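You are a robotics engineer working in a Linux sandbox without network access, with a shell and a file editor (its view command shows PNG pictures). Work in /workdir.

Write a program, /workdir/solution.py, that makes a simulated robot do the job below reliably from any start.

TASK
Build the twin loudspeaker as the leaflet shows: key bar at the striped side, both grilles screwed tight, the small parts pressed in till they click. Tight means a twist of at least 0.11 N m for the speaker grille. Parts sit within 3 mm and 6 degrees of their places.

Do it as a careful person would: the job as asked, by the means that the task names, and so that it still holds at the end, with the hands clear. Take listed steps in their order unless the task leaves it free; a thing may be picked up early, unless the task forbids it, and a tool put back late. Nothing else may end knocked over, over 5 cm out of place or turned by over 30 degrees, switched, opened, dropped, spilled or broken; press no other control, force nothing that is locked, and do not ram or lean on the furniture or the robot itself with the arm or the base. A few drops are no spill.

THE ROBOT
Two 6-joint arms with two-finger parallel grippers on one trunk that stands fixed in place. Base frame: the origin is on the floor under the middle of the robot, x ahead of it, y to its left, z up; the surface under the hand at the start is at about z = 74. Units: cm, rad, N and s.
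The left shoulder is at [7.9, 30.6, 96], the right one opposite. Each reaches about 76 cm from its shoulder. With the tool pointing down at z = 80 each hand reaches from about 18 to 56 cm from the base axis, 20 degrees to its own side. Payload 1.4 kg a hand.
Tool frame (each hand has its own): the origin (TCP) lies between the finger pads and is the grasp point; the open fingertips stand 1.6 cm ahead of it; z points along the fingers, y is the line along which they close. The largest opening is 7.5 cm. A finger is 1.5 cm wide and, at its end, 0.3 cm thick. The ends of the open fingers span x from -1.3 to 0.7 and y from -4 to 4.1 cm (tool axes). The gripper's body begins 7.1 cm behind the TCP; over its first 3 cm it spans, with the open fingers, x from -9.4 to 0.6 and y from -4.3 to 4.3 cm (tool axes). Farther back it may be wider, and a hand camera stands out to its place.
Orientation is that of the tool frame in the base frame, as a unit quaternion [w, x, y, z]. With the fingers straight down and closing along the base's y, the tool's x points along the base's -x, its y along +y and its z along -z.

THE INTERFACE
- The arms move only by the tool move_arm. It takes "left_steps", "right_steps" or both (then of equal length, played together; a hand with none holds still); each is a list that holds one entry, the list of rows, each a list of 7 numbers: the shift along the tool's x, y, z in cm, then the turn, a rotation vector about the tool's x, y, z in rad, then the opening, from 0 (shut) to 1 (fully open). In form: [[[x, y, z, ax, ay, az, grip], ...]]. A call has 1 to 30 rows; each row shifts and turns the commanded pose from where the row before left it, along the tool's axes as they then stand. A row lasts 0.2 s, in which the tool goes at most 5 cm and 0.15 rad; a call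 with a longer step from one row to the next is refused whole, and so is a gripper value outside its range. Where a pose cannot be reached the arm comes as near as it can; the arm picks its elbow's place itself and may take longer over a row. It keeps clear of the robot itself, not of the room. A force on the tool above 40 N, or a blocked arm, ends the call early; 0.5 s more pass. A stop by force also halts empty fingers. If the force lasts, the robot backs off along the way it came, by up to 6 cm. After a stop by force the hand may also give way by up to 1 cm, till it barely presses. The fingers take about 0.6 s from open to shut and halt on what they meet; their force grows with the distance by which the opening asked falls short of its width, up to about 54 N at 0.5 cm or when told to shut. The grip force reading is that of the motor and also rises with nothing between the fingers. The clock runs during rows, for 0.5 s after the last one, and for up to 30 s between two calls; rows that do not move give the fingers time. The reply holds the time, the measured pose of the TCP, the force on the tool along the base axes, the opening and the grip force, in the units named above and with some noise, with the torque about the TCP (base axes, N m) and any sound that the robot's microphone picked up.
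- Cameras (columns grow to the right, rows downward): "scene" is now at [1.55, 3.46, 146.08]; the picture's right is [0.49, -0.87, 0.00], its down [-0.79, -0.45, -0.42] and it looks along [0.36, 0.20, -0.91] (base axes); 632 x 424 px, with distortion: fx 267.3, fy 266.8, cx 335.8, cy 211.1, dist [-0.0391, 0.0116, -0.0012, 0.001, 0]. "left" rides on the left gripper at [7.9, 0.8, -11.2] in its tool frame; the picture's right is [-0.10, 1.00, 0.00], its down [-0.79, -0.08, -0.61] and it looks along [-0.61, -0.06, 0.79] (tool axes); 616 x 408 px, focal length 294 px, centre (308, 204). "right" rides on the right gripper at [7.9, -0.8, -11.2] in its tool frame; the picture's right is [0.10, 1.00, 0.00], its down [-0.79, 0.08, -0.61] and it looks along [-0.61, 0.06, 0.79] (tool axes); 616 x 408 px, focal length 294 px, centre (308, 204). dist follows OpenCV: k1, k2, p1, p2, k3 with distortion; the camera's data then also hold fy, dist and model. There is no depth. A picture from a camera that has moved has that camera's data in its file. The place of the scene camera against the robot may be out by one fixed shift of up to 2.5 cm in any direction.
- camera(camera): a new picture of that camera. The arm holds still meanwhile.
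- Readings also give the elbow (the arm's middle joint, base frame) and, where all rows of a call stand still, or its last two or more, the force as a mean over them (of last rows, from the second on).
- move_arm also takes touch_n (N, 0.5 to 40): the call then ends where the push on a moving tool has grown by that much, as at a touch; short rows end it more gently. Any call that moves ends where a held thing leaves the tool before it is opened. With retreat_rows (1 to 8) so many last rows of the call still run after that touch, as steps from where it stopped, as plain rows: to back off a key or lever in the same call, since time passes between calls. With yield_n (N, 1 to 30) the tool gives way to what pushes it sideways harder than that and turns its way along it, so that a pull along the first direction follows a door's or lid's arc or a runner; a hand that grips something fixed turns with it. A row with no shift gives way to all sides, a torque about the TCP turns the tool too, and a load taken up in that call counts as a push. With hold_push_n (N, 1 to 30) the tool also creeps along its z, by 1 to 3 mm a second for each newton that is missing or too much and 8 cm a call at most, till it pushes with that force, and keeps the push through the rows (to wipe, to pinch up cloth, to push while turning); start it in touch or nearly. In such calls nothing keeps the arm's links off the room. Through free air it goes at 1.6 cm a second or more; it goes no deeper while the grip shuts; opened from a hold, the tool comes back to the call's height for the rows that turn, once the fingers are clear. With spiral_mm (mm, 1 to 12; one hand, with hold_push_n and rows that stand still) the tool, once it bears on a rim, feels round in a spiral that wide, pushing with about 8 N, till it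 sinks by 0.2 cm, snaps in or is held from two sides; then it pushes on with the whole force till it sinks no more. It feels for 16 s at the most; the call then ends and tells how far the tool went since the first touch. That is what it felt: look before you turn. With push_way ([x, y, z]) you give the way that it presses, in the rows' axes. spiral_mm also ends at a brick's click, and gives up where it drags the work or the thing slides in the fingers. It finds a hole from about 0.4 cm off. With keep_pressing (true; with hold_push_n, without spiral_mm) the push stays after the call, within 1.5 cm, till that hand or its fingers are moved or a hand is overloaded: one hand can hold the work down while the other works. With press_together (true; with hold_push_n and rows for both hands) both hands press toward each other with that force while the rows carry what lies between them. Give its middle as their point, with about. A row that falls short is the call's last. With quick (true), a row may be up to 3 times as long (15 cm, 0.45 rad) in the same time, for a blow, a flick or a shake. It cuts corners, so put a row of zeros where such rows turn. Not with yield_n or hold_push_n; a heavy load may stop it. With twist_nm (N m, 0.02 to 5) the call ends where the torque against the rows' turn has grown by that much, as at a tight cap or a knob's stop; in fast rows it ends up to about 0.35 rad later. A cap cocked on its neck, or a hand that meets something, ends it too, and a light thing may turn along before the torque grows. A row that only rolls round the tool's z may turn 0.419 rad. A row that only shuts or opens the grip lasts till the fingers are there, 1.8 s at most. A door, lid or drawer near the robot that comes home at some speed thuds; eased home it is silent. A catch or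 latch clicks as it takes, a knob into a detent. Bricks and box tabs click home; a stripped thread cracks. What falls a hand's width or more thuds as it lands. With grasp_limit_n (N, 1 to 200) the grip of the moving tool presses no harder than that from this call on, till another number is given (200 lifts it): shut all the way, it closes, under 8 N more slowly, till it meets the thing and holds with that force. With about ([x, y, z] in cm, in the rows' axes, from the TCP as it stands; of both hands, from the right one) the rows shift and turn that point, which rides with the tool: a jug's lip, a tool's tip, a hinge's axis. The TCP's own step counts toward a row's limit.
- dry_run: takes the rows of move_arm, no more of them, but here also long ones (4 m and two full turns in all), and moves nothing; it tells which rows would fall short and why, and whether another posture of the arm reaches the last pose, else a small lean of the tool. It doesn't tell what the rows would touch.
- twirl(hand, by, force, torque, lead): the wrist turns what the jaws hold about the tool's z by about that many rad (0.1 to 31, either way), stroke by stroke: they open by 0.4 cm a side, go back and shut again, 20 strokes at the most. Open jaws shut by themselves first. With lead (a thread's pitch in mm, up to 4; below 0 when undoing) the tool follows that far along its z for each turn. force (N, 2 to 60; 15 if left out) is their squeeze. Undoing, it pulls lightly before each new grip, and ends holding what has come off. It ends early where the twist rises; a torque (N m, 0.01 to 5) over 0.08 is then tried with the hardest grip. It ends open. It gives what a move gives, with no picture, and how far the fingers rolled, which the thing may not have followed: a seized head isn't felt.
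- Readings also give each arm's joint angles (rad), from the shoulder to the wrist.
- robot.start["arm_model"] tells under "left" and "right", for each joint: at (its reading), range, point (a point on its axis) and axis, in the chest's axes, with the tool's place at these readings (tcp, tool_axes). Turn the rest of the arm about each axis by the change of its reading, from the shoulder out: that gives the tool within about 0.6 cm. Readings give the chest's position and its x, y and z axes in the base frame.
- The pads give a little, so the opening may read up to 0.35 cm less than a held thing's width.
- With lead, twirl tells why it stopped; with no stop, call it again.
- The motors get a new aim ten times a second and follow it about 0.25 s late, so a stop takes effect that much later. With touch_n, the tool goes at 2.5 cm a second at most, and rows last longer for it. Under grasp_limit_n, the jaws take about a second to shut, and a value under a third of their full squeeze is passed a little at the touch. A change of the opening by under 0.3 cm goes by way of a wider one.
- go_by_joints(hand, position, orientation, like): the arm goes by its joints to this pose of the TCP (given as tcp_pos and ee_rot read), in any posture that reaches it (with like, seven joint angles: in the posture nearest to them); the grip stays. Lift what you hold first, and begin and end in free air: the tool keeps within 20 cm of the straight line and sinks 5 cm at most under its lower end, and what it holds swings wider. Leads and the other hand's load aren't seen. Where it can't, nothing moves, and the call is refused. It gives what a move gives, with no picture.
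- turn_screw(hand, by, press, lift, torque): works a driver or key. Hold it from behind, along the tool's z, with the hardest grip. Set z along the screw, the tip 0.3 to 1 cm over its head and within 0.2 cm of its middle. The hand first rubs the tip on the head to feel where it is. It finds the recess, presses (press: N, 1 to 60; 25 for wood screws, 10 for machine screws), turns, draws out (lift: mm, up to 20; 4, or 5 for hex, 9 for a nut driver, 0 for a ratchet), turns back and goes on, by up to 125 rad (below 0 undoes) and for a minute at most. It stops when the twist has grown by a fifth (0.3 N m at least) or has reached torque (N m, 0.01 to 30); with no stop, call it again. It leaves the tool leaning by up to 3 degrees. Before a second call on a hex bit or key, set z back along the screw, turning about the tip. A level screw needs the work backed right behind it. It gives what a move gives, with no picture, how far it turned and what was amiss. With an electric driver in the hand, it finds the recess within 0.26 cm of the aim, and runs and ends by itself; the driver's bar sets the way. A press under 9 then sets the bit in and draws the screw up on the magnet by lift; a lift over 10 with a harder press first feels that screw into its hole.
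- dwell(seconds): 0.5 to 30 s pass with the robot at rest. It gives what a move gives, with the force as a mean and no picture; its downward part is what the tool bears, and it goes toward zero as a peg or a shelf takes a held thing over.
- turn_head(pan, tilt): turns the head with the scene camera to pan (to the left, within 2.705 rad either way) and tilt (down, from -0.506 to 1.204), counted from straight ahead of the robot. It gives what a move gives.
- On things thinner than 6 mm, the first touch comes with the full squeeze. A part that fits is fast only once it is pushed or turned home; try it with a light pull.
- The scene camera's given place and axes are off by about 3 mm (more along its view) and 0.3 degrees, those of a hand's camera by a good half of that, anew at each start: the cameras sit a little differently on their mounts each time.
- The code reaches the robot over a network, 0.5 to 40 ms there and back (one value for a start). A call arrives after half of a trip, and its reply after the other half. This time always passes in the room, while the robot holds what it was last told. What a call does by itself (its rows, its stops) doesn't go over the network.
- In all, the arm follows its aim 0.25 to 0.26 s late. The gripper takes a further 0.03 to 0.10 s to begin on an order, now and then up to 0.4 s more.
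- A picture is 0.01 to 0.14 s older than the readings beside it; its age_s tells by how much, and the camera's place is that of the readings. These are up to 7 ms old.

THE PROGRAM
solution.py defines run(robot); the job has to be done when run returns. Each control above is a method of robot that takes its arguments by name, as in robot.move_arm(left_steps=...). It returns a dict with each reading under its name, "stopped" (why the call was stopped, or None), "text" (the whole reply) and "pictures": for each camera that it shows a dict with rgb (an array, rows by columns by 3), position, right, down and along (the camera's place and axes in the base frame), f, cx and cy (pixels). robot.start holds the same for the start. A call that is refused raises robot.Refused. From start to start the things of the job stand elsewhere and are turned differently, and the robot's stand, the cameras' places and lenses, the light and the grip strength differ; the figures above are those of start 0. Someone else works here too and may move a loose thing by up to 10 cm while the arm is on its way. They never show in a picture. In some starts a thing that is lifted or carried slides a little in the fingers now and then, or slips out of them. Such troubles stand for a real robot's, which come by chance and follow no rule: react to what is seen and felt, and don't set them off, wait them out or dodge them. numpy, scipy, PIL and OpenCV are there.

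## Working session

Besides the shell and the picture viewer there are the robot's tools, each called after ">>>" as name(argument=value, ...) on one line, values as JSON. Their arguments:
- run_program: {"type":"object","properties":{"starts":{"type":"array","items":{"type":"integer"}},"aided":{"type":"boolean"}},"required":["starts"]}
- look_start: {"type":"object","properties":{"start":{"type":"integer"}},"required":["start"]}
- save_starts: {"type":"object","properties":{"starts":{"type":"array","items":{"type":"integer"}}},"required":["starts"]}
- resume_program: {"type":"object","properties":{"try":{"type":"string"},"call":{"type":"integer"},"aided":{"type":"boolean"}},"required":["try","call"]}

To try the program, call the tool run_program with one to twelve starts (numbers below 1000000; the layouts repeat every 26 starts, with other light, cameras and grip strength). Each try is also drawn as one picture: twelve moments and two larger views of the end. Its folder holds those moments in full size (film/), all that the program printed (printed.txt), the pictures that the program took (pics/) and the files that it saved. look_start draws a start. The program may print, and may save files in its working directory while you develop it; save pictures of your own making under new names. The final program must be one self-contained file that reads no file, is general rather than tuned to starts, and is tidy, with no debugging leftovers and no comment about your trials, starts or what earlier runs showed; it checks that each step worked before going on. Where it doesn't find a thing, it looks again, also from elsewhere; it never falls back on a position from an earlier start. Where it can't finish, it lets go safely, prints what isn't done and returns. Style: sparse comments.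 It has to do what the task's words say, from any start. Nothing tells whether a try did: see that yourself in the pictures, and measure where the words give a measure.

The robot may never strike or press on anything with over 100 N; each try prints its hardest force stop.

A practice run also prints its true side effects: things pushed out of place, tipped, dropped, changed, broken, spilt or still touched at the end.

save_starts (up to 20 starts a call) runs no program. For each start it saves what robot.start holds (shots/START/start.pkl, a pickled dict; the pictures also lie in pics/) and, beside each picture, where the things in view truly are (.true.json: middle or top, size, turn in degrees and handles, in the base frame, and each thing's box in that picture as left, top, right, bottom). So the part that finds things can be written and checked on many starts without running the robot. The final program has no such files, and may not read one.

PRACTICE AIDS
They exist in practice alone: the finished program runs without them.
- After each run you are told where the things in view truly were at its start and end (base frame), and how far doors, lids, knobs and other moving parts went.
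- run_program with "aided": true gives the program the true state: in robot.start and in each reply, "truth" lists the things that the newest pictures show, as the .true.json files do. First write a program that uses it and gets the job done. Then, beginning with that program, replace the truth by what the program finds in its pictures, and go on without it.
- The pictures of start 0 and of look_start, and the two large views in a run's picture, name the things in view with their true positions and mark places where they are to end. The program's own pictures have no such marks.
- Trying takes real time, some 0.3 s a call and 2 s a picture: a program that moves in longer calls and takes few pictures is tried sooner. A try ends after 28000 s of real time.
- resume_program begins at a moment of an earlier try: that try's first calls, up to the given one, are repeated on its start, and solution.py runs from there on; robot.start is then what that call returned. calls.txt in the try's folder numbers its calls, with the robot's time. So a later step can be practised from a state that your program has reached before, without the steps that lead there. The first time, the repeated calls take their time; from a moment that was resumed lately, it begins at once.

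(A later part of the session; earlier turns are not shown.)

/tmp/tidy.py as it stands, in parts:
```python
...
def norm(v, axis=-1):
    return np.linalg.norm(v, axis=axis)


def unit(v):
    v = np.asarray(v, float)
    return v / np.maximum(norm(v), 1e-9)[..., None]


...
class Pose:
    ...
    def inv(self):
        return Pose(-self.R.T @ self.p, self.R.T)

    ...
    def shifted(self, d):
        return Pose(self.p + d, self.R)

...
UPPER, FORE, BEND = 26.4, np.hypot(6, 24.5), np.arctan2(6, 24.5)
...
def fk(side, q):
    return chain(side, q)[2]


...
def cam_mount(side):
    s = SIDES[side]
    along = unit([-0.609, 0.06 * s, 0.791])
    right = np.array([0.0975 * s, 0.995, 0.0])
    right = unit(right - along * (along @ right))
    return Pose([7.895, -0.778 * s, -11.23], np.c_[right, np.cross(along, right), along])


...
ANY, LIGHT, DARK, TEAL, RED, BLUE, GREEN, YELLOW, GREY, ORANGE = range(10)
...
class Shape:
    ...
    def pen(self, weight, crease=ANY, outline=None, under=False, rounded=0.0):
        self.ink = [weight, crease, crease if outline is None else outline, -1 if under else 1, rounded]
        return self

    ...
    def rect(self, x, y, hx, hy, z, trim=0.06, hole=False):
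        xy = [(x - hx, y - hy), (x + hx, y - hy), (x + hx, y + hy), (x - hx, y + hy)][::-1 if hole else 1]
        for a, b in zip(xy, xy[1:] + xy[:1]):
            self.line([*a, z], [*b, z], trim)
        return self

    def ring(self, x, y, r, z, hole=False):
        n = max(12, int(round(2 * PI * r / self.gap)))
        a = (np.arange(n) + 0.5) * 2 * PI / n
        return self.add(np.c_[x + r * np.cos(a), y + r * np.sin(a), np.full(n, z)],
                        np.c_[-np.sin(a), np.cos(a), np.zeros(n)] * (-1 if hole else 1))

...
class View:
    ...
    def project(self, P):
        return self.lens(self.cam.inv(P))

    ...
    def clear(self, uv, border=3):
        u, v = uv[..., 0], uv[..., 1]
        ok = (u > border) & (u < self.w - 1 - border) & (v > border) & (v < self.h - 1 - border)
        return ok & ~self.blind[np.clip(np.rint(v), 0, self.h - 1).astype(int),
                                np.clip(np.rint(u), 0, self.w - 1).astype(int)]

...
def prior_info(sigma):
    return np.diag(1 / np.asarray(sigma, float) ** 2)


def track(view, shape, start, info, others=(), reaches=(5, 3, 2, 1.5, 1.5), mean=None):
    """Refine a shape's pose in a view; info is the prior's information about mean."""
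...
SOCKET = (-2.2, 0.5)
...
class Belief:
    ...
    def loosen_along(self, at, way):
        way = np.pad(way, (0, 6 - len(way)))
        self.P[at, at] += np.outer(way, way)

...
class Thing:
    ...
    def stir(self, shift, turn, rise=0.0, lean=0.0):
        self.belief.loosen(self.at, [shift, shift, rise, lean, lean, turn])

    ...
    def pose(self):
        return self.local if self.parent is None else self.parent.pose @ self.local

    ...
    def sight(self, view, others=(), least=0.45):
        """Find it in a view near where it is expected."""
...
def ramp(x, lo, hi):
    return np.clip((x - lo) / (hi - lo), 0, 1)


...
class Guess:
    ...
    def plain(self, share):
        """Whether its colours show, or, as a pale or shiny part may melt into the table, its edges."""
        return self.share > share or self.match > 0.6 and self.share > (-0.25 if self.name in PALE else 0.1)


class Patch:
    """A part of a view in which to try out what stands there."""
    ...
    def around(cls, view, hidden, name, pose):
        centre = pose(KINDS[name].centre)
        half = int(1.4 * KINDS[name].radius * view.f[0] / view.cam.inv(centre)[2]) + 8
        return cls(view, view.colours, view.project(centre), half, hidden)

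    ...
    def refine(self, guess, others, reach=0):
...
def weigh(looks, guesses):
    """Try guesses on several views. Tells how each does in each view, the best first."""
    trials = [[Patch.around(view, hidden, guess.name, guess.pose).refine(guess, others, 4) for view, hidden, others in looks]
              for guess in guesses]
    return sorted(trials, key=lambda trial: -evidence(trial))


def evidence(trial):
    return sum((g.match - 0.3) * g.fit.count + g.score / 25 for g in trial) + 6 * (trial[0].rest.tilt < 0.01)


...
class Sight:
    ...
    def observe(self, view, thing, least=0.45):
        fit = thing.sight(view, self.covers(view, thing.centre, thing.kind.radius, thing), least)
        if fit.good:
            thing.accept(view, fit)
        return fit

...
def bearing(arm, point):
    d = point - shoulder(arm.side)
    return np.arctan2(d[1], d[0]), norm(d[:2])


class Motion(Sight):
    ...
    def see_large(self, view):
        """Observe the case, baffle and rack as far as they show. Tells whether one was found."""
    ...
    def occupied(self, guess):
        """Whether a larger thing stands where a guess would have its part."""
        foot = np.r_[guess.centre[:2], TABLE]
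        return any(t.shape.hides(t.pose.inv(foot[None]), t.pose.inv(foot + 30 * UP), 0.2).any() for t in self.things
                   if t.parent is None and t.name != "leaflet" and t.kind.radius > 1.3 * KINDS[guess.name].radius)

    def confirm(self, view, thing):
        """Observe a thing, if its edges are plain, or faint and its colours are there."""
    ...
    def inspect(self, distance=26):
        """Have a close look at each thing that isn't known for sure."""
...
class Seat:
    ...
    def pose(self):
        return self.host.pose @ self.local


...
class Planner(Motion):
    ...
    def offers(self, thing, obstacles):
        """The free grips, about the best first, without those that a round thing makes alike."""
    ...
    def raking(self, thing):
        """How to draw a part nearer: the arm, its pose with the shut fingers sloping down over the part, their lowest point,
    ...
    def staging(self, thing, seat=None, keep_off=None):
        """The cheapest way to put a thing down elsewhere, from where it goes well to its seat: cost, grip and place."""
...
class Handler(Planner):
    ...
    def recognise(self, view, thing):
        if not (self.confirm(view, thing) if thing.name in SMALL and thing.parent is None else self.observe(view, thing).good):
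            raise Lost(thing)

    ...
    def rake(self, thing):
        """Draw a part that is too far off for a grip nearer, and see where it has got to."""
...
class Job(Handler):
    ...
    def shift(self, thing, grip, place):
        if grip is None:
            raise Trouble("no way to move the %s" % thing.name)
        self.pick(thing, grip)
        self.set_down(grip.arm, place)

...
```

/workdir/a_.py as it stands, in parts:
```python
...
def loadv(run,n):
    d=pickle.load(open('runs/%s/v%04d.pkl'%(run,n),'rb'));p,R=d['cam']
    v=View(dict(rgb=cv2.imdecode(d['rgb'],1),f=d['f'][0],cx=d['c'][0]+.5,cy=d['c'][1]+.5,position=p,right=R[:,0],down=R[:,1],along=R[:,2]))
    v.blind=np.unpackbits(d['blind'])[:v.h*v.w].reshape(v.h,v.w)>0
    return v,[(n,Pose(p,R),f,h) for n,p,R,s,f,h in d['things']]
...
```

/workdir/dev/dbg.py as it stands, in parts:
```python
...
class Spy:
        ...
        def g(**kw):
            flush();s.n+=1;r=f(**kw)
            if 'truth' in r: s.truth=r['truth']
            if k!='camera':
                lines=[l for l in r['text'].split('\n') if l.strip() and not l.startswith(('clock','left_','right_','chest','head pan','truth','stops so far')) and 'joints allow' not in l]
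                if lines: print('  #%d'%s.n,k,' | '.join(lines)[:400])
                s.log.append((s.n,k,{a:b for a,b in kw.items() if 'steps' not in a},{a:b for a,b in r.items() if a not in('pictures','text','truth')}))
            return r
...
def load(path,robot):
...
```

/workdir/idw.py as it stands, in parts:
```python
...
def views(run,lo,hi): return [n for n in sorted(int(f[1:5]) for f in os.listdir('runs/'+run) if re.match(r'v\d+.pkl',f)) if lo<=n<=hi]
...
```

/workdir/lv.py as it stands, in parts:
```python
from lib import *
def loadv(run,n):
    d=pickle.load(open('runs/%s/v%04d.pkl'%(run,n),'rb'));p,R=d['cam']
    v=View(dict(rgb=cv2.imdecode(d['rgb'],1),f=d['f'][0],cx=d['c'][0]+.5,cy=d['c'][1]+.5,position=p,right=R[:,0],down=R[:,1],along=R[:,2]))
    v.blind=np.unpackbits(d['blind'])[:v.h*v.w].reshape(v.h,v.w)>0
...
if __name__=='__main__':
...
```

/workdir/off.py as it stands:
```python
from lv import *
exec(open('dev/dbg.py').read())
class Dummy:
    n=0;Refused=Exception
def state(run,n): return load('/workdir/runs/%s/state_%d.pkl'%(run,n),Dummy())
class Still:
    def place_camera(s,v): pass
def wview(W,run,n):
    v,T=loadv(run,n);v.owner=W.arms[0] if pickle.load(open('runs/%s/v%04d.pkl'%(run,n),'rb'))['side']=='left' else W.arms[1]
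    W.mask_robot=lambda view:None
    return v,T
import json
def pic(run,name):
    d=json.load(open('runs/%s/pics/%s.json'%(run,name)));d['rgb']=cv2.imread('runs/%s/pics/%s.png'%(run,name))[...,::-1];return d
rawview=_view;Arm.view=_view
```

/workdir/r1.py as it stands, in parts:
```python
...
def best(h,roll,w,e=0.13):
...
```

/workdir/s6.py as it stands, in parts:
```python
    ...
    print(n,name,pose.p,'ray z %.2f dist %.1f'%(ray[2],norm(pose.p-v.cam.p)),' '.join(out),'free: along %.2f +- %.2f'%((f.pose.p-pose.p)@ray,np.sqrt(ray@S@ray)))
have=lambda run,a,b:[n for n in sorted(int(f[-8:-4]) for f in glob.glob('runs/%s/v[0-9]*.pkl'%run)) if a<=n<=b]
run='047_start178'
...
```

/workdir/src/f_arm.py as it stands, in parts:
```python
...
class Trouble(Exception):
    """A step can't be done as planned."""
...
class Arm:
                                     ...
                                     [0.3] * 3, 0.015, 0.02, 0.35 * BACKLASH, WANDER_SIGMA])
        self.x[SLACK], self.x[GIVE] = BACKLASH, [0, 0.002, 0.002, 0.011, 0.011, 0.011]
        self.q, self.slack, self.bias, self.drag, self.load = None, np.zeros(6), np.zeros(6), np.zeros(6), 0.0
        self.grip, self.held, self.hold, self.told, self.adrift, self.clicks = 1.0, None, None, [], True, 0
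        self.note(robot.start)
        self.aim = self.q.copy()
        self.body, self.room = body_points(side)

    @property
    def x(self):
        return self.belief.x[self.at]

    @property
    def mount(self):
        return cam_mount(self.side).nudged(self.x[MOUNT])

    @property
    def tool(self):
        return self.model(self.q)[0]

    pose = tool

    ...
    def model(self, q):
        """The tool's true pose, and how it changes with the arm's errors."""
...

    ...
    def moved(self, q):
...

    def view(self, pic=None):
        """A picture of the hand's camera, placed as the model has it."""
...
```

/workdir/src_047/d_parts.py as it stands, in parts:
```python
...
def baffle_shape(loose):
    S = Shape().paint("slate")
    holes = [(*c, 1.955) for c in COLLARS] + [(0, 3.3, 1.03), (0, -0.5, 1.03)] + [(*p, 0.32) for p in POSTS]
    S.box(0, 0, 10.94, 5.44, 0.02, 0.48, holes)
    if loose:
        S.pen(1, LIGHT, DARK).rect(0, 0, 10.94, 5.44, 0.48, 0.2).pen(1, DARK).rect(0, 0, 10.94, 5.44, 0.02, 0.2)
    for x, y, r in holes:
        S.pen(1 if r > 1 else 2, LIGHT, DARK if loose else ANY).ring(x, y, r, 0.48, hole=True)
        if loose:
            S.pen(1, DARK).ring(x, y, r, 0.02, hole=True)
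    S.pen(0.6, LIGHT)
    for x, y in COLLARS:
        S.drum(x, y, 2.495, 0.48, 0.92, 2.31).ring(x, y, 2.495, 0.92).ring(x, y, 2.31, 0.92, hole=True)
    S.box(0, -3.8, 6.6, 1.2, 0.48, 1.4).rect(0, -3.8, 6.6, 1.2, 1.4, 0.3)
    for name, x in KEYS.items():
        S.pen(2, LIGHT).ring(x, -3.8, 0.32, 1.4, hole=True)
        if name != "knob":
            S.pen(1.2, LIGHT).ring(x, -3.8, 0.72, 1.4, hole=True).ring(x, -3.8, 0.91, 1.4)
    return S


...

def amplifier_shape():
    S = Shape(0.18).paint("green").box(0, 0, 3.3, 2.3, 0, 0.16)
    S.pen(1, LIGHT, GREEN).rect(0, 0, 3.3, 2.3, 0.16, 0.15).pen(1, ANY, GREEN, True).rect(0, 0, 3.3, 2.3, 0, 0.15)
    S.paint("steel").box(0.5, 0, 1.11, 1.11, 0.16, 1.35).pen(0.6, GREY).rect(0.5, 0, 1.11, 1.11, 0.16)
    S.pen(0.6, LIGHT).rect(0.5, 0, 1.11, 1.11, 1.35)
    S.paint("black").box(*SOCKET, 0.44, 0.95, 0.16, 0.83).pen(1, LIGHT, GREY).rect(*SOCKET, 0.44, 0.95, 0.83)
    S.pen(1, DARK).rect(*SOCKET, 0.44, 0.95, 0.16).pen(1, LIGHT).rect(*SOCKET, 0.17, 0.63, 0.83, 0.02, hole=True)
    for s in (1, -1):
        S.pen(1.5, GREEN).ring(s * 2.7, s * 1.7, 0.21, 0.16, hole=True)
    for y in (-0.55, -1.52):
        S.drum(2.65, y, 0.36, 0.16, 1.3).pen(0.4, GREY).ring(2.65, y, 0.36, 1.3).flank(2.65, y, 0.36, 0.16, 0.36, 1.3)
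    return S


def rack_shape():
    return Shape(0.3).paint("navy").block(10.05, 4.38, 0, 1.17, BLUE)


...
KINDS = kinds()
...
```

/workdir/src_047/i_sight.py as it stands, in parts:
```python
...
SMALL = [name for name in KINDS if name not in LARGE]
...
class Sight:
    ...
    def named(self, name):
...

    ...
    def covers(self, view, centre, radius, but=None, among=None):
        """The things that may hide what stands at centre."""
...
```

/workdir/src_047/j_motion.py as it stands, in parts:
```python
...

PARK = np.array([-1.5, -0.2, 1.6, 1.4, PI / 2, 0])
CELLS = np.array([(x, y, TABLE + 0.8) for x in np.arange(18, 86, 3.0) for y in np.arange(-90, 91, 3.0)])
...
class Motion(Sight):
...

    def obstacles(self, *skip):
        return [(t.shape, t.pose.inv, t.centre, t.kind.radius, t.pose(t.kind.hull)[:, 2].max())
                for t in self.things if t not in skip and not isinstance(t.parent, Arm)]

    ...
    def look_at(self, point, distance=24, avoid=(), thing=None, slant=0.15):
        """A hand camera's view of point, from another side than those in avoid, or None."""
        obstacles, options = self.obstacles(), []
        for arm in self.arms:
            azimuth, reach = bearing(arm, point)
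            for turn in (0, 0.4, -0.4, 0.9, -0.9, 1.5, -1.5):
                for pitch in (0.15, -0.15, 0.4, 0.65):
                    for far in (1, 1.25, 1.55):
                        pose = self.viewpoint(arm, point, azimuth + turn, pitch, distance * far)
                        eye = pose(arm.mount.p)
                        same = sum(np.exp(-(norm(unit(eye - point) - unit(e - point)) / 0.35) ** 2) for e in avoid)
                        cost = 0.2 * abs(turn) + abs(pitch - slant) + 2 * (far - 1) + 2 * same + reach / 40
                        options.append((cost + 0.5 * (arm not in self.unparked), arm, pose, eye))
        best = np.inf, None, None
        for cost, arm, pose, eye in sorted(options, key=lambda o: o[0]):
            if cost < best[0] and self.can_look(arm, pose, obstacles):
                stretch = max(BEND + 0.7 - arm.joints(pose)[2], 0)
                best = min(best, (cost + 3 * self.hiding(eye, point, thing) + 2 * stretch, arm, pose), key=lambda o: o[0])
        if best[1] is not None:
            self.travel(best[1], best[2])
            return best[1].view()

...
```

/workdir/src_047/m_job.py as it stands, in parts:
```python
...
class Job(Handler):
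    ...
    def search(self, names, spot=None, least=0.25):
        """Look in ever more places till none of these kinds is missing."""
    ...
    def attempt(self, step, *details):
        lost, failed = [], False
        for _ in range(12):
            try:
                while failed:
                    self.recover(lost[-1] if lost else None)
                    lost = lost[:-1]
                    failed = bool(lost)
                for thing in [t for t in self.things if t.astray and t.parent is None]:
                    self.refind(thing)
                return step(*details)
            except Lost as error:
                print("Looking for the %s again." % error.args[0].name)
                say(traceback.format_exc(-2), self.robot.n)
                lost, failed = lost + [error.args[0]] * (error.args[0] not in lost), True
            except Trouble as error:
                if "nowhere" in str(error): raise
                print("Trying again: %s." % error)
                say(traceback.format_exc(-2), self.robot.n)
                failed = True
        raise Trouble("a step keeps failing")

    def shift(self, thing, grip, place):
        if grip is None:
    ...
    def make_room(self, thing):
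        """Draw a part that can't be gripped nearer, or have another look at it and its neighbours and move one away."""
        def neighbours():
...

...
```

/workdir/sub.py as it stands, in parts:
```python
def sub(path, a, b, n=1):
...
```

View /workdir/v/a.png

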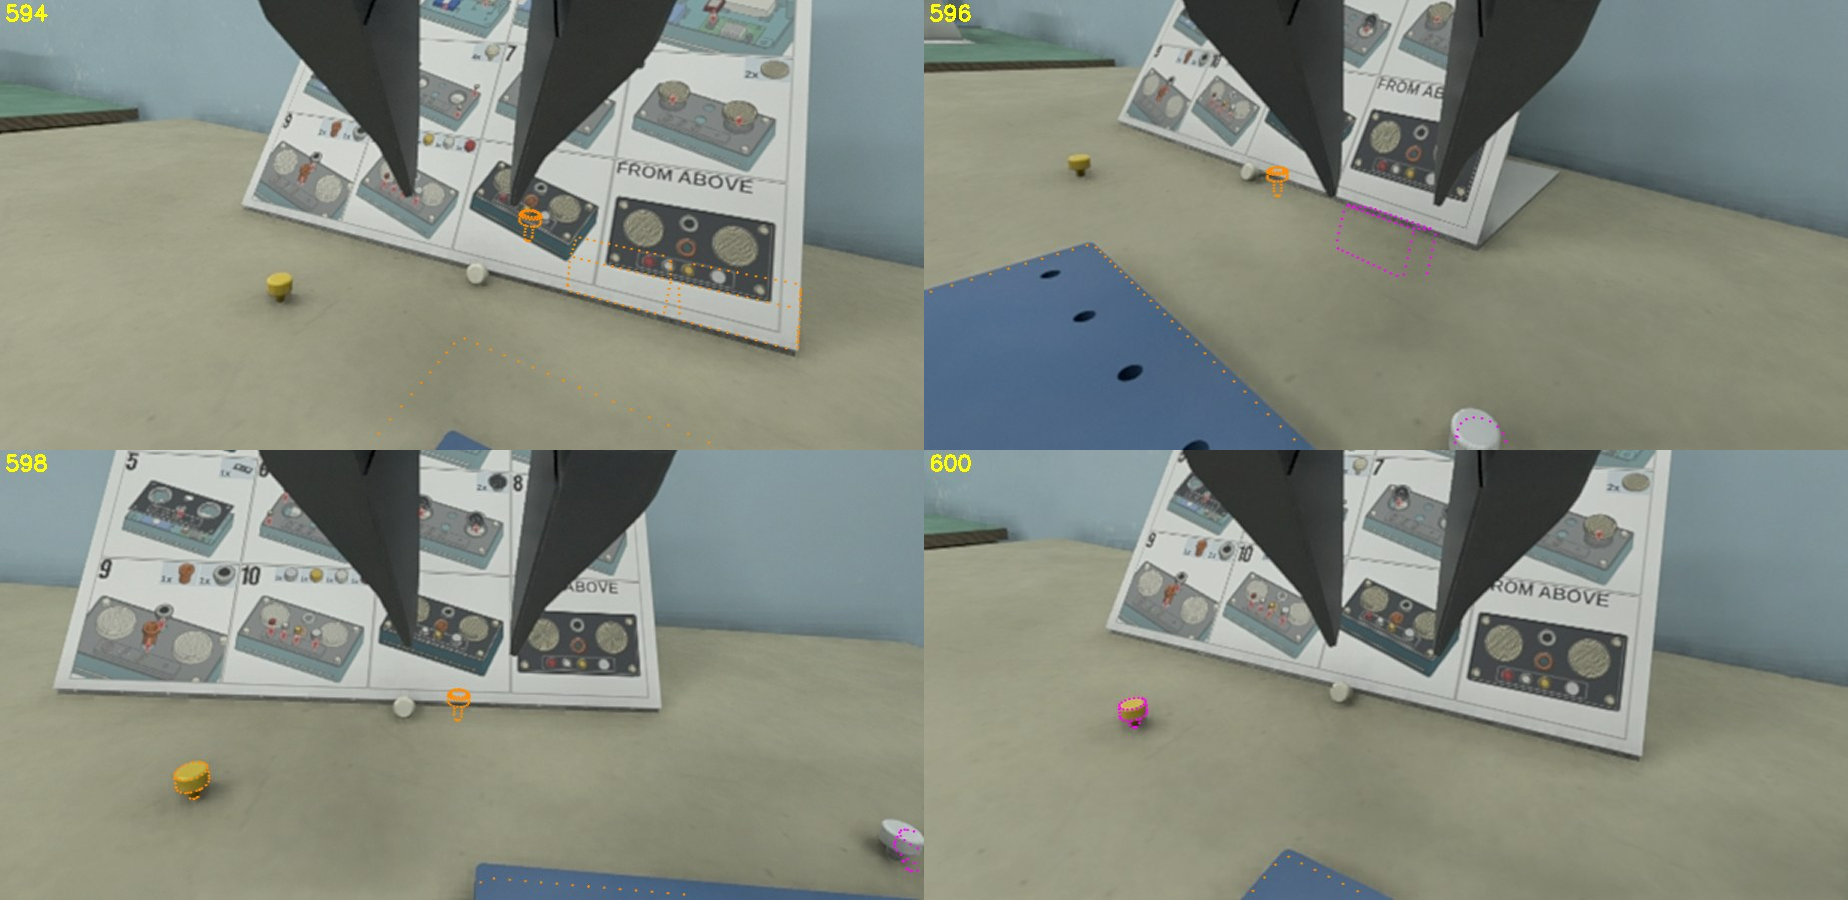

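```bash
cd /workdir && python - <<'E'
import json,glob
import numpy as np
for n in (590,595,597,599,601):
    for f in glob.glob('runs/047_start178/pics/%d_*.json'%n): d=json.load(open(f));print(f,d['position'],d['along'],d.get('age_s'))
for run in ('047_start178','047_start159','047_start160','047_start165'):
    a=np.array([json.load(open(f)).get('age_s',0) for f in glob.glob('runs/%s/pics/*.json'%run)]);print(run,len(a),np.percentile(a,[0,50,90,99,100]))
E
cat > s8.py <<'E'
from off import *
run='047_start178'
for n in (589,594,596):
    d=pickle.load(open('runs/%s/v%04d.pkl'%(run,n),'rb'));print(n,[(a[0],a[1]) for a in d['things'] if a[0] in('rack','case','leaflet')], d['cam'][0])
W=state(run,573);arm=W.arms[1]
for a in pickle.load(open('runs/%s/aims.pkl'%run,'rb')):
    if a[0] in(588,593,595): print(a[0],(arm.model(a[4])[0]@arm.mount).p,(arm.model(a[4])[0]@arm.mount).R[:,2],(fk('right',a[4])@cam_mount('right')).p)
E
python s8.py
```

```text
runs/047_start178/pics/590_right.json [35.16, -3.92, 92.71] [0.5712, 0.569, -0.5917] 0.037
runs/047_start178/pics/595_right.json [35.35, -3.81, 91.44] [0.5652, 0.5664, -0.5997] 0.042
047_start178 314 [0.017 0.034 0.048 0.051 0.052]
047_start159 490 [0.078 0.095 0.108 0.111 0.112]
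047_start160 289 [0.017  0.034  0.0462 0.051  0.051 ]
047_start165 276 [0.021  0.0375 0.051  0.054  0.054 ]
589 [('leaflet', array([76.99,  1.83, 74.  ])), ('case', array([36.24,  9.67, 74.  ])), ('rack', array([ 58.14, -16.08,  74.05]))] [58.   -9.4  77.12]
594 [('leaflet', array([76.99,  1.83, 74.  ])), ('case', array([36.24,  9.67, 74.  ])), ('rack', array([ 58.14, -16.08,  74.05]))] [ 48.61 -12.81  87.7 ]
596 [('leaflet', array([76.99,  1.83, 74.  ])), ('case', array([36.24,  9.67, 74.  ])), ('rack', array([ 58.14, -16.08,  74.05]))] [ 56.09 -28.99  86.53]
588 [58.01 -9.49 76.99] [ 0.9   0.43 -0.  ] [58.09 -7.13 78.2 ]
593 [ 48.59 -12.84  87.57] [ 0.86  0.44 -0.26] [ 48.7  -10.78  88.15]
595 [ 56.05 -29.18  86.38] [ 0.76  0.59 -0.27] [ 56.7  -27.55  86.96]
```

```bash
cd /workdir && cat src/e_*.py | sed -n 1,80p | grep -n "def loosen_along" -A8; cat > s9.py <<'E'
from off import *
import glob,inspect
src=open('src/d_parts.py').read();a=src.index('def amplifier_shape');base=src[a:src.index('def rack_shape')]
def variant(*subs):
    s=base
    for x,y in subs: assert x in s,x;s=s.replace(x,y)
    d=dict(globals());exec(s,d);return d['amplifier_shape']()
cap=('pen(0.4, GREY)','pen(0.4, DARK)');sock=('pen(1, LIGHT, GREY)','pen(1, LIGHT, DARK)');sink=('pen(0.6, GREY)','pen(0.6, ANY)')
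board=('S.pen(1, LIGHT, GREEN).rect(0, 0, 3.3, 2.3, 0.16, 0.15)','S.pen(0.6, LIGHT, GREEN).rect(0, 0, 3.3, 2.3, 0.16, 0.15)')
hole=('pen(1.5, GREEN)','pen(1, GREEN)')
V={'base':variant(),'cap':variant(cap),'sock':variant(sock),'cap+sock':variant(cap,sock),'+sink':variant(cap,sock,sink),'+board':variant(cap,sock,sink,board)}
for run in ('047_start159','047_start160','047_start165','047_start178'):
    R={k:{'loose':[],'held':[],'in':[]} for k in V};shift={k:[] for k in V}
    for f in sorted(glob.glob('runs/%s/v[0-9]*.pkl'%run)):
        n=int(f[-8:-4])
        if n>480 or n<60: continue
        d=pickle.load(open(f,'rb'));L=d['things'];A=[a for a in L if a[0]=='amplifier' and a[3]]
        if not A or d['side']=='head' or norm(A[0][1]-d['cam'][0])>23 or any(a[0]=='baffle' and (a[4] or a[5]) for a in L): continue
        v,T=loadv(run,n);pose=Pose(A[0][1],A[0][2])
        if v.cam.inv(pose.p)[2]<8 or not v.clear(v.project(pose([3,2,0])[None]),10).all(): continue
        oth=[(KINDS[a[0]].shape,Pose(a[1],a[2]),.03) for a in L if a[0] in('case','radio','battery')]
        for k,S in V.items():
            fit=track(v,S,pose,prior_info([.1,.1,.1,.01,.01,.01]),oth,(3,2,1.5,1.5))
            if k=='base': p0=fit.pose
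            if fit.count>40: R[k]['held' if A[0][5] else 'in' if A[0][4] else 'loose'].append(fit.match);shift[k].append(norm(v.project(fit.pose.p)-v.project(p0.p)))
    print(run)
    for k in V: print('  %-9s'%k,{c:'%d: %.2f min %.2f'%(len(x),np.mean(x),np.min(x)) for c,x in R[k].items() if x},'shift px %.2f'%np.mean(shift[k]))
E
python s9.py
```

```text
32:    def loosen_along(self, at, way):
33-        way = np.pad(way, (0, 6 - len(way)))
34-        self.P[at, at] += np.outer(way, way)
35-
36-    def fade(self, at, keep, sigma):
37-        self.x[at] *= keep
38-        self.P[at] *= keep
39-        self.P[:, at] *= keep
40-        self.loosen(at, np.asarray(sigma) * np.sqrt(1 - keep ** 2))
047_start159
  base      {'loose': '4: 0.54 min 0.52'} shift px 0.00
  cap       {'loose': '4: 0.55 min 0.54'} shift px 0.11
  sock      {'loose': '4: 0.56 min 0.55'} shift px 0.04
  cap+sock  {'loose': '4: 0.58 min 0.56'} shift px 0.10
  +sink     {'loose': '4: 0.58 min 0.56'} shift px 0.13
  +board    {'loose': '4: 0.57 min 0.55'} shift px 0.14
047_start160
  base      {'loose': '5: 0.66 min 0.61', 'held': '4: 0.32 min 0.15', 'in': '3: 0.48 min 0.43'} shift px 0.00
  cap       {'loose': '5: 0.66 min 0.61', 'held': '4: 0.32 min 0.16', 'in': '3: 0.51 min 0.47'} shift px 0.05
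  sock      {'loose': '5: 0.68 min 0.66', 'held': '4: 0.35 min 0.16', 'in': '3: 0.48 min 0.43'} shift px 0.81
  cap+sock  {'loose': '5: 0.68 min 0.66', 'held': '4: 0.36 min 0.18', 'in': '3: 0.51 min 0.47'} shift px 0.77
  +sink     {'loose': '5: 0.68 min 0.66', 'held': '4: 0.36 min 0.19', 'in': '3: 0.50 min 0.46'} shift px 0.77
  +board    {'loose': '5: 0.68 min 0.67', 'held': '4: 0.38 min 0.21', 'in': '3: 0.47 min 0.42'} shift px 0.79
047_start165
  base      {'loose': '2: 0.48 min 0.30', 'in': '3: 0.44 min 0.37'} shift px 0.00
  cap       {'loose': '2: 0.49 min 0.31', 'in': '3: 0.45 min 0.38'} shift px 0.05
  sock      {'loose': '2: 0.47 min 0.30', 'in': '3: 0.44 min 0.37'} shift px 0.03
  cap+sock  {'loose': '2: 0.48 min 0.31', 'in': '3: 0.45 min 0.38'} shift px 0.07
  +sink     {'loose': '2: 0.49 min 0.31', 'in': '3: 0.45 min 0.39'} shift px 0.14
  +board    {'loose': '2: 0.48 min 0.31', 'in': '3: 0.41 min 0.34'} shift px 0.28
047_start178
  base      {'loose': '6: 0.59 min 0.48', 'held': '1: 0.17 min 0.17', 'in': '3: 0.41 min 0.36'} shift px 0.00
  cap       {'loose': '6: 0.61 min 0.50', 'held': '1: 0.21 min 0.21', 'in': '3: 0.41 min 0.36'} shift px 0.25
  sock      {'loose': '6: 0.61 min 0.55', 'held': '1: 0.18 min 0.18', 'in': '3: 0.41 min 0.36'} shift px 0.02
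  cap+sock  {'loose': '6: 0.63 min 0.56', 'held': '1: 0.22 min 0.22', 'in': '3: 0.42 min 0.36'} shift px 0.27
  +sink     {'loose': '6: 0.64 min 0.57', 'held': '1: 0.21 min 0.21', 'in': '3: 0.43 min 0.38'} shift px 0.30
  +board    {'loose': '6: 0.64 min 0.57', 'held': '1: 0.23 min 0.23', 'in': '3: 0.43 min 0.37'} shift px 0.35
```

```bash
cd /workdir && python - <<'E'
from sub import sub
sub('d_','pen(0.4, GREY).ring(2.65','pen(0.4, DARK).ring(2.65')
sub('d_','pen(1, LIGHT, GREY).rect(*SOCKET','pen(1, LIGHT, DARK).rect(*SOCKET')
# elbow further from straight
sub('f_','q[2] > BEND + 0.23 + 2 * margin','q[2] > BEND + 0.31 + 0.5 * margin')
# rethink: prefer what is missing; strong evidence counts although edges are faint
sub('j_','''        trials = weigh(looks, guesses)
''','''        spare = {name: self.wary and sum(t.sure for t in self.named(name)) >= KINDS[name].count for name in SMALL}
        trials = sorted(weigh(looks, guesses), key=lambda trial: 6 * spare[trial[0].name] - evidence(trial))
''')
sub('j_','''        spare = self.wary and sum(t.sure for t in self.named(best.name)) >= KINDS[best.name].count
        if match > 0.4 and best.match > 0.3 and any(g.plain(0.15) for g in trial) and evidence(trial) > 17 * spare \\
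                and not self.occupied(best):
''','''        if (match > 0.4 or margin > 50) and best.match > 0.3 and any(g.plain(0.15) for g in trial) \\
                and evidence(trial) > 17 * spare[best.name] and not self.occupied(best):
''')
sub('j_','''                sure = match > 0.47 and any(g.plain(0.3) and g.seen > 0.6 for g in trial) and (margin > 10 or len(looks) > 2)
''','''                sure = match > (0.38 if margin > 100 else 0.47) and any(g.plain(0.3) and g.seen > 0.6 for g in trial) \\
                    and (margin > 10 or len(looks) > 2)
''')
sub('h_','''    """Try guesses on several views. Tells how each does in each view, the best first."""
    trials = [[Patch.around(view, hidden, guess.name, guess.pose).refine(guess, others, 4) for view, hidden, others in looks]
              for guess in guesses]
    return sorted(trials, key=lambda trial: -evidence(trial))
''','''    """Try guesses on several views. Tells how each does in each view."""
    return [[Patch.around(view, hidden, guess.name, guess.pose).refine(guess, others, 4) for view, hidden, others in looks]
            for guess in guesses]
''')
sub('j_','''        fit = thing.sight(view, self.covers(view, thing.centre, thing.kind.radius, thing), 0.42 if thing.pose.tilt < 0.01 else 0.33)
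''','''        least = 0.42 if thing.pose.tilt < 0.01 and thing.name != "amplifier" else 0.33
        fit = thing.sight(view, self.covers(view, thing.centre, thing.kind.radius, thing), least)
''')
# stretched arm: distance by size
sub('l_','''    def see_hosts(self, view, host):
''','''    def doubt_distance(self, view, thing):
        """An outstretched arm is less well known, so let the thing's size in the picture tell how far off it is."""
        stretch = ramp(bearing(view.owner, thing.centre)[1], 55, 63)
        self.belief.loosen_along(thing.at, 0.7 * stretch * unit(thing.centre - view.cam.p))
        thing.stir(0.15 * stretch, 0)

    def see_hosts(self, view, host):
''')
sub('l_','''        if thing.parent is None:
            self.see_large(view)
        else:
            self.see_hosts(view, thing.parent)
        self.recognise(view, thing)
''','''        if thing.parent is None:
            self.see_large(view)
            self.doubt_distance(view, thing)
        else:
            self.see_hosts(view, thing.parent)
        self.recognise(view, thing)
''')
# rake what has no free grip
sub('m_','''        spot = thing.centre
        if min(bearing(arm, spot)[1] for arm in self.arms) > 60 and self.raking(thing):
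            self.rake(thing)
            return self.search([thing.name], spot)
''','''        spot = thing.centre
        reach = min(bearing(arm, spot)[1] for arm in self.arms)
        if reach > (60 if len(neighbours()) > 1 and not self.looked_over else 46) and self.raking(thing):
            self.rake(thing)
            return self.search([thing.name], spot)
''')
E
grep -n "def note_down" -A12 src/i_sight.py | head -5; sed -n '/def make_room/,/def fetch/p' src/m_job.py
```

```text
113:    def note_down(self, view, name, pose, spread):
114-        """A new thing, tied to the camera that saw it."""
115-        thing = self.add(name, pose, 3.0)
116-        if pose.tilt < 0.01:
117-            thing.local = flat(*pose.p[:2], pose.yaw, pose.p[2] if pose.p[2] > TABLE + 0.35 else TABLE)
    def make_room(self, thing):
        """Draw a part that can't be gripped nearer, or have another look at it and its neighbours and move one away."""
        def neighbours():
            return sorted((t for t in self.things if t.name in SMALL and t.parent is None and norm(t.centre - spot) < 10),
                          key=lambda t: norm(t.centre - spot) - t.kind.radius)

        spot = thing.centre
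        reach = min(bearing(arm, spot)[1] for arm in self.arms)
        if reach > (60 if len(neighbours()) > 1 and not self.looked_over else 46) and self.raking(thing):
            self.rake(thing)
            return self.search([thing.name], spot)
        count = len(neighbours())
        for t in neighbours():
            t.sure = False
        self.inspect(19)
        if len(neighbours()) == count:
            for t in neighbours():
                grip, place = self.staging(t)[1:]
                if grip:
                    return self.shift(t, grip, place)

    def fetch(self, seat):
```

```bash
cd /workdir && python - <<'E'
import re
p='src/m_job.py';s=open(p).read()
a=s.index('    def make_room');b=s.index('    def fetch')
s=s[:a]+'''    def make_room(self, thing):
        """Have another look at a part that can't be gripped and at its neighbours, and move one away or draw the part nearer."""
        def neighbours():
            return sorted((t for t in self.things if t.name in SMALL and t.parent is None and norm(t.centre - spot) < 10),
                          key=lambda t: norm(t.centre - spot) - t.kind.radius)

        spot, name = thing.centre, thing.name
        reach = min(bearing(arm, spot)[1] for arm in self.arms)
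        if reach < 60 or not self.raking(thing):
            count = len(neighbours())
            for t in neighbours():
                t.sure = False
            self.inspect(19)
            thing = next((t for t in neighbours() if t.name == name), None)
            if thing is None or len(neighbours()) != count:
                return
            for t in neighbours():
                grip, place = self.staging(t)[1:]
                if grip:
                    return self.shift(t, grip, place)
        if reach > 40 and self.raking(thing):
            self.rake(thing)
            self.search([name], spot)

'''+s[b:]
open(p,'w').write(s)
from sub import sub
sub('j_','''PARK = np.array(''','''PATIENCE = 4000
PARK = np.array(''')
sub('j_','''    def obstacles(self, *skip):
''','''    @property
    def overdue(self):
        return max(arm.reply["clock"] for arm in self.arms) > PATIENCE

    def obstacles(self, *skip):
''')
sub('j_','''        obstacles, options = self.obstacles(), []
        for arm in self.arms:
            azimuth, reach = bearing(arm, point)
''','''        if self.overdue:
            raise Trouble("it takes too long")
        obstacles, options = self.obstacles(), []
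        for arm in self.arms:
            azimuth, reach = bearing(arm, point)
''')
sub('m_','''                failed = True
        raise Trouble("a step keeps failing")''','''                failed = True
            if self.overdue:
                break
        raise Trouble("a step keeps failing")''')
E
cat > s10.py <<'E'
from off import *
import glob,time
def go(run,st,side,ns,name,doubt):
    W=state(run,st);W.mask_robot=lambda v:None;arm=W.arms[side];A=[a for a in pickle.load(open('runs/%s/aims.pkl'%run,'rb')) if a[1]==arm.side]
    last=st;t=None
    for i,n in enumerate(ns):
        for a in A:
            if last<a[0]<=n: arm.moved(a[4])
        last=n;v,T=loadv(run,n);v.owner=arm;arm.place_camera(v)
        t=t or min([u for u in W.named(name) if not u.fitted],key=lambda u:norm(u.centre-arm.tool.p))
        if not i: p0=v.cam.inv(t.centre);c0=t.centre;W.see_large(v);doubt and W.doubt_distance(v,t);ok=W.confirm(v,t)
        else: ok=W.observe(v,t)
        print('  ',name,doubt,n,ok,'moved',t.centre-c0,'in tool',arm.tool.inv(t.centre))
have=lambda run,a,b:[n for n in sorted(int(f[-8:-4]) for f in glob.glob('runs/%s/v[0-9]*.pkl'%run)) if a<=n<=b]
run='047_start178'
for d in (0,1):
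    go(run,573,1,have(run,575,590),'rivet',d);go(run,1253,1,have(run,1256,1278),'white',d);go(run,1178,0,have(run,1180,1200),'yellow',d);go(run,302,1,have(run,320,331),'radio',d)
W=state('047_start159',1181);t=W.named('amplifier')[0];r=W.raking(t);print('rake',r and (r[0].side,r[3]),W.overdue)
for dx in (3,5,6.5):
    t.local=t.local.shifted([-dx,0,0]);print(dx,t,len(list(W.offers(t,W.obstacles(t)))));t.local=t.local.shifted([dx,0,0])
for dx in (8,10,12):
    t.local=t.local.shifted([-dx,0,0]);print(dx,t,len(list(W.offers(t,W.obstacles(t)))));t.local=t.local.shifted([dx,0,0])
E
python s10.py
```

```text
   rivet 0 576 True moved [ 0. -0.  0.] in tool [ 1.51 -0.27  2.75]
   rivet 0 582 match 0.69 of 64 moved [ 0.01 -0.   -0.  ] in tool [ 0.63 -0.02  1.45]
   rivet 0 589 match 0.71 of 63 moved [ 0.01 -0.   -0.  ] in tool [ 0.51 -0.01  1.35]
   white 0 1258 True moved [ 0.02 -0.    0.  ] in tool [0.29 0.15 3.01]
   white 0 1268 match 0.64 of 65 moved [ 0.03 -0.    0.  ] in tool [-0.1   0.    1.15]
   white 0 1277 match 0.56 of 66 moved [0.03 0.   0.  ] in tool [0.22 0.01 1.42]
   yellow 0 1185 True moved [ 0.  0. -0.] in tool [ 1.88 -0.14  3.5 ]
   yellow 0 1195 match 0.55 of 67 moved [-0.01 -0.01  0.  ] in tool [-0.06 -0.16  1.17]
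   yellow 0 1199 match 0.56 of 68 moved [-0.01 -0.01  0.  ] in tool [0.28 0.   1.31]
   radio 0 322 True moved [ 0.06  0.04 -0.  ] in tool [2.19 0.5  3.06]
   radio 0 330 match 0.43 of 130 moved [ 0.06  0.04 -0.  ] in tool [ 0.53 -0.08  1.48]
   rivet 1 576 True moved [ 0.58  0.23 -0.15] in tool [ 1.3  -0.25  3.33]
   rivet 1 582 match 0.69 of 63 moved [ 0.87  0.36 -0.24] in tool [0.22 0.03 2.31]
   rivet 1 589 match 0.72 of 63 moved [ 0.93  0.39 -0.25] in tool [0.08 0.04 2.28]
   white 1 1258 True moved [ 0.32  0.01 -0.13] in tool [0.16 0.16 3.3 ]
   white 1 1268 match 0.64 of 65 moved [ 0.27  0.01 -0.02] in tool [-0.2   0.01  1.33]
   white 1 1277 match 0.56 of 65 moved [ 0.32  0.02 -0.05] in tool [0.09 0.02 1.65]
   yellow 1 1185 True moved [ 0.06 -0.02 -0.03] in tool [ 1.86 -0.15  3.56]
   yellow 1 1195 match 0.56 of 67 moved [-0.09 -0.02  0.05] in tool [-0.02 -0.16  1.09]
   yellow 1 1199 match 0.56 of 68 moved [-0.06 -0.04  0.03] in tool [0.3  0.   1.27]
   radio 1 322 True moved [ 0.4   0.16 -0.13] in tool [2.07 0.53 3.41]
   radio 1 330 match 0.42 of 130 moved [ 0.4   0.16 -0.13] in tool [0.41 0.01 1.82]
rake ('left', np.True_) False
3 amplifier at 57.6, 34.2 13
5 amplifier at 55.6, 34.2 17
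6.5 amplifier at 54.1, 34.2 16
8 amplifier at 52.6, 34.2 18
10 amplifier at 50.6, 34.2 18
12 amplifier at 48.6, 34.2 0
```

```bash
cd /workdir && ls && cat fin.py && wc -l src/*.py
```

```text
__pycache__
a_.py
aims.py
an.sh
b1.txt
b2.txt
bench.py
cal.py
cal1.py
cal2.py
cal20.pkl
cal25.pkl
cal3.py
cal4.py
col.py
col2.py
crop.py
crops.py
data.py
depth.py
dev
e1.py
e10.py
e11.py
e12.py
e2.py
e3.py
e4.py
e5.py
e6.py
e7.py
e8.py
e9.py
f1.py
f2.py
f3.py
fa.py
fin.py
fit_case.py
fit_finger.py
fit_knob.py
fit_parts.py
fit_pins.py
fit_pins2.py
fit_pins3.py
gap.py
grid.py
idt.py
idw.py
ins.sh
k1.py
k2.py
k3.py
kc.py
kn.py
lagchk.py
lg.sh
lib.py
lv.py
mk.sh
mont.py
off.py
ov.py
p1.py
p2.py
p3.py
padcal.pkl
padcal.py
padcal2.py
pics
pin.py
q1.py
q10.py
q11.py
q12.py
q13.py
q14.py
q15.py
q16.py
q17.py
q2.py
q3.py
q4.py
q5.py
q6.py
q7.py
q8.py
q9.py
r1.py
r2.py
r3.py
r4.py
r5.py
runs
s1.py
s10.py
s2.py
s3.py
s4.py
s5.py
s6.py
s7.py
s8.py
s9.py
seen.py
shots
side.py
solution.py
src
src_036
src_037
src_041
src_044
src_045
src_047
start0
sub.py
sv.py
t1.py
truths.py
v
zo.py
zz.py
"""src/*.py -> tidy solution.py (drops the logging)"""
import ast,glob,sys
text=''.join(open(f).read() for f in sorted(glob.glob('src/*.py')))
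lines=text.split('\n');drop=set()
for n in ast.walk(ast.parse(text)):
    if isinstance(n,ast.Expr) and isinstance(n.value,ast.Call) and getattr(n.value.func,'id','')=='say':
        drop|=set(range(n.lineno-1,n.end_lineno))
    if isinstance(n,ast.FunctionDef) and n.name=='say':
        drop|=set(range(n.lineno-1,n.end_lineno+2))
drop|={i for i,l in enumerate(lines) if 'if "nowhere" in str(error): raise' in l}
out='\n'.join(l for i,l in enumerate(lines) if i not in drop)
tree=ast.parse(out)
for w in ('say(','robot.n)','robot.n,','traceback','pickle','open(','truth'):
    assert w not in out,w
import re
for f in ast.walk(tree):
    if isinstance(f,ast.FunctionDef):
        st={n.id for n in ast.walk(f) if isinstance(n,ast.Name) and isinstance(n.ctx,ast.Store)}|{a.arg for a in f.args.args}
        ld={n.id for n in ast.walk(f) if isinstance(n,ast.Name) and isinstance(n.ctx,ast.Load)}
        if st-ld-{'_','self'}: print('unused in',f.name,st-ld-{'_','self'})
        if not f.name.startswith('__') and len(re.findall(r'\b%s\b'%f.name,out))<2: print('unused function',f.name)
for n in tree.body:
    if isinstance(n,ast.Assign):
        for t in ast.walk(n.targets[0]):
            if isinstance(t,ast.Name) and len(re.findall(r'\b%s\b'%t.id,out))<2: print('unused constant',t.id)
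attrs={n.attr for n in ast.walk(tree) if isinstance(n,ast.Attribute) and isinstance(n.ctx,ast.Store)}-{n.attr for n in ast.walk(tree) if isinstance(n,ast.Attribute) and isinstance(n.ctx,ast.Load)}
print('attributes never read',attrs)
open(sys.argv[1] if len(sys.argv)>1 else 'solution.py','w').write(out)
print(len(out.split('\n')),'lines, longest',max(map(len,out.split('\n'))))
   152 src/a_geom.py
   334 src/b_track.py
    60 src/c_hand.py
   204 src/d_parts.py
    78 src/e_belief.py
   284 src/f_arm.py
   109 src/g_things.py
   229 src/h_find.py
   162 src/i_sight.py
   339 src/j_motion.py
   288 src/k_plan.py
   510 src/l_handle.py
   296 src/m_job.py
  3045 total
```

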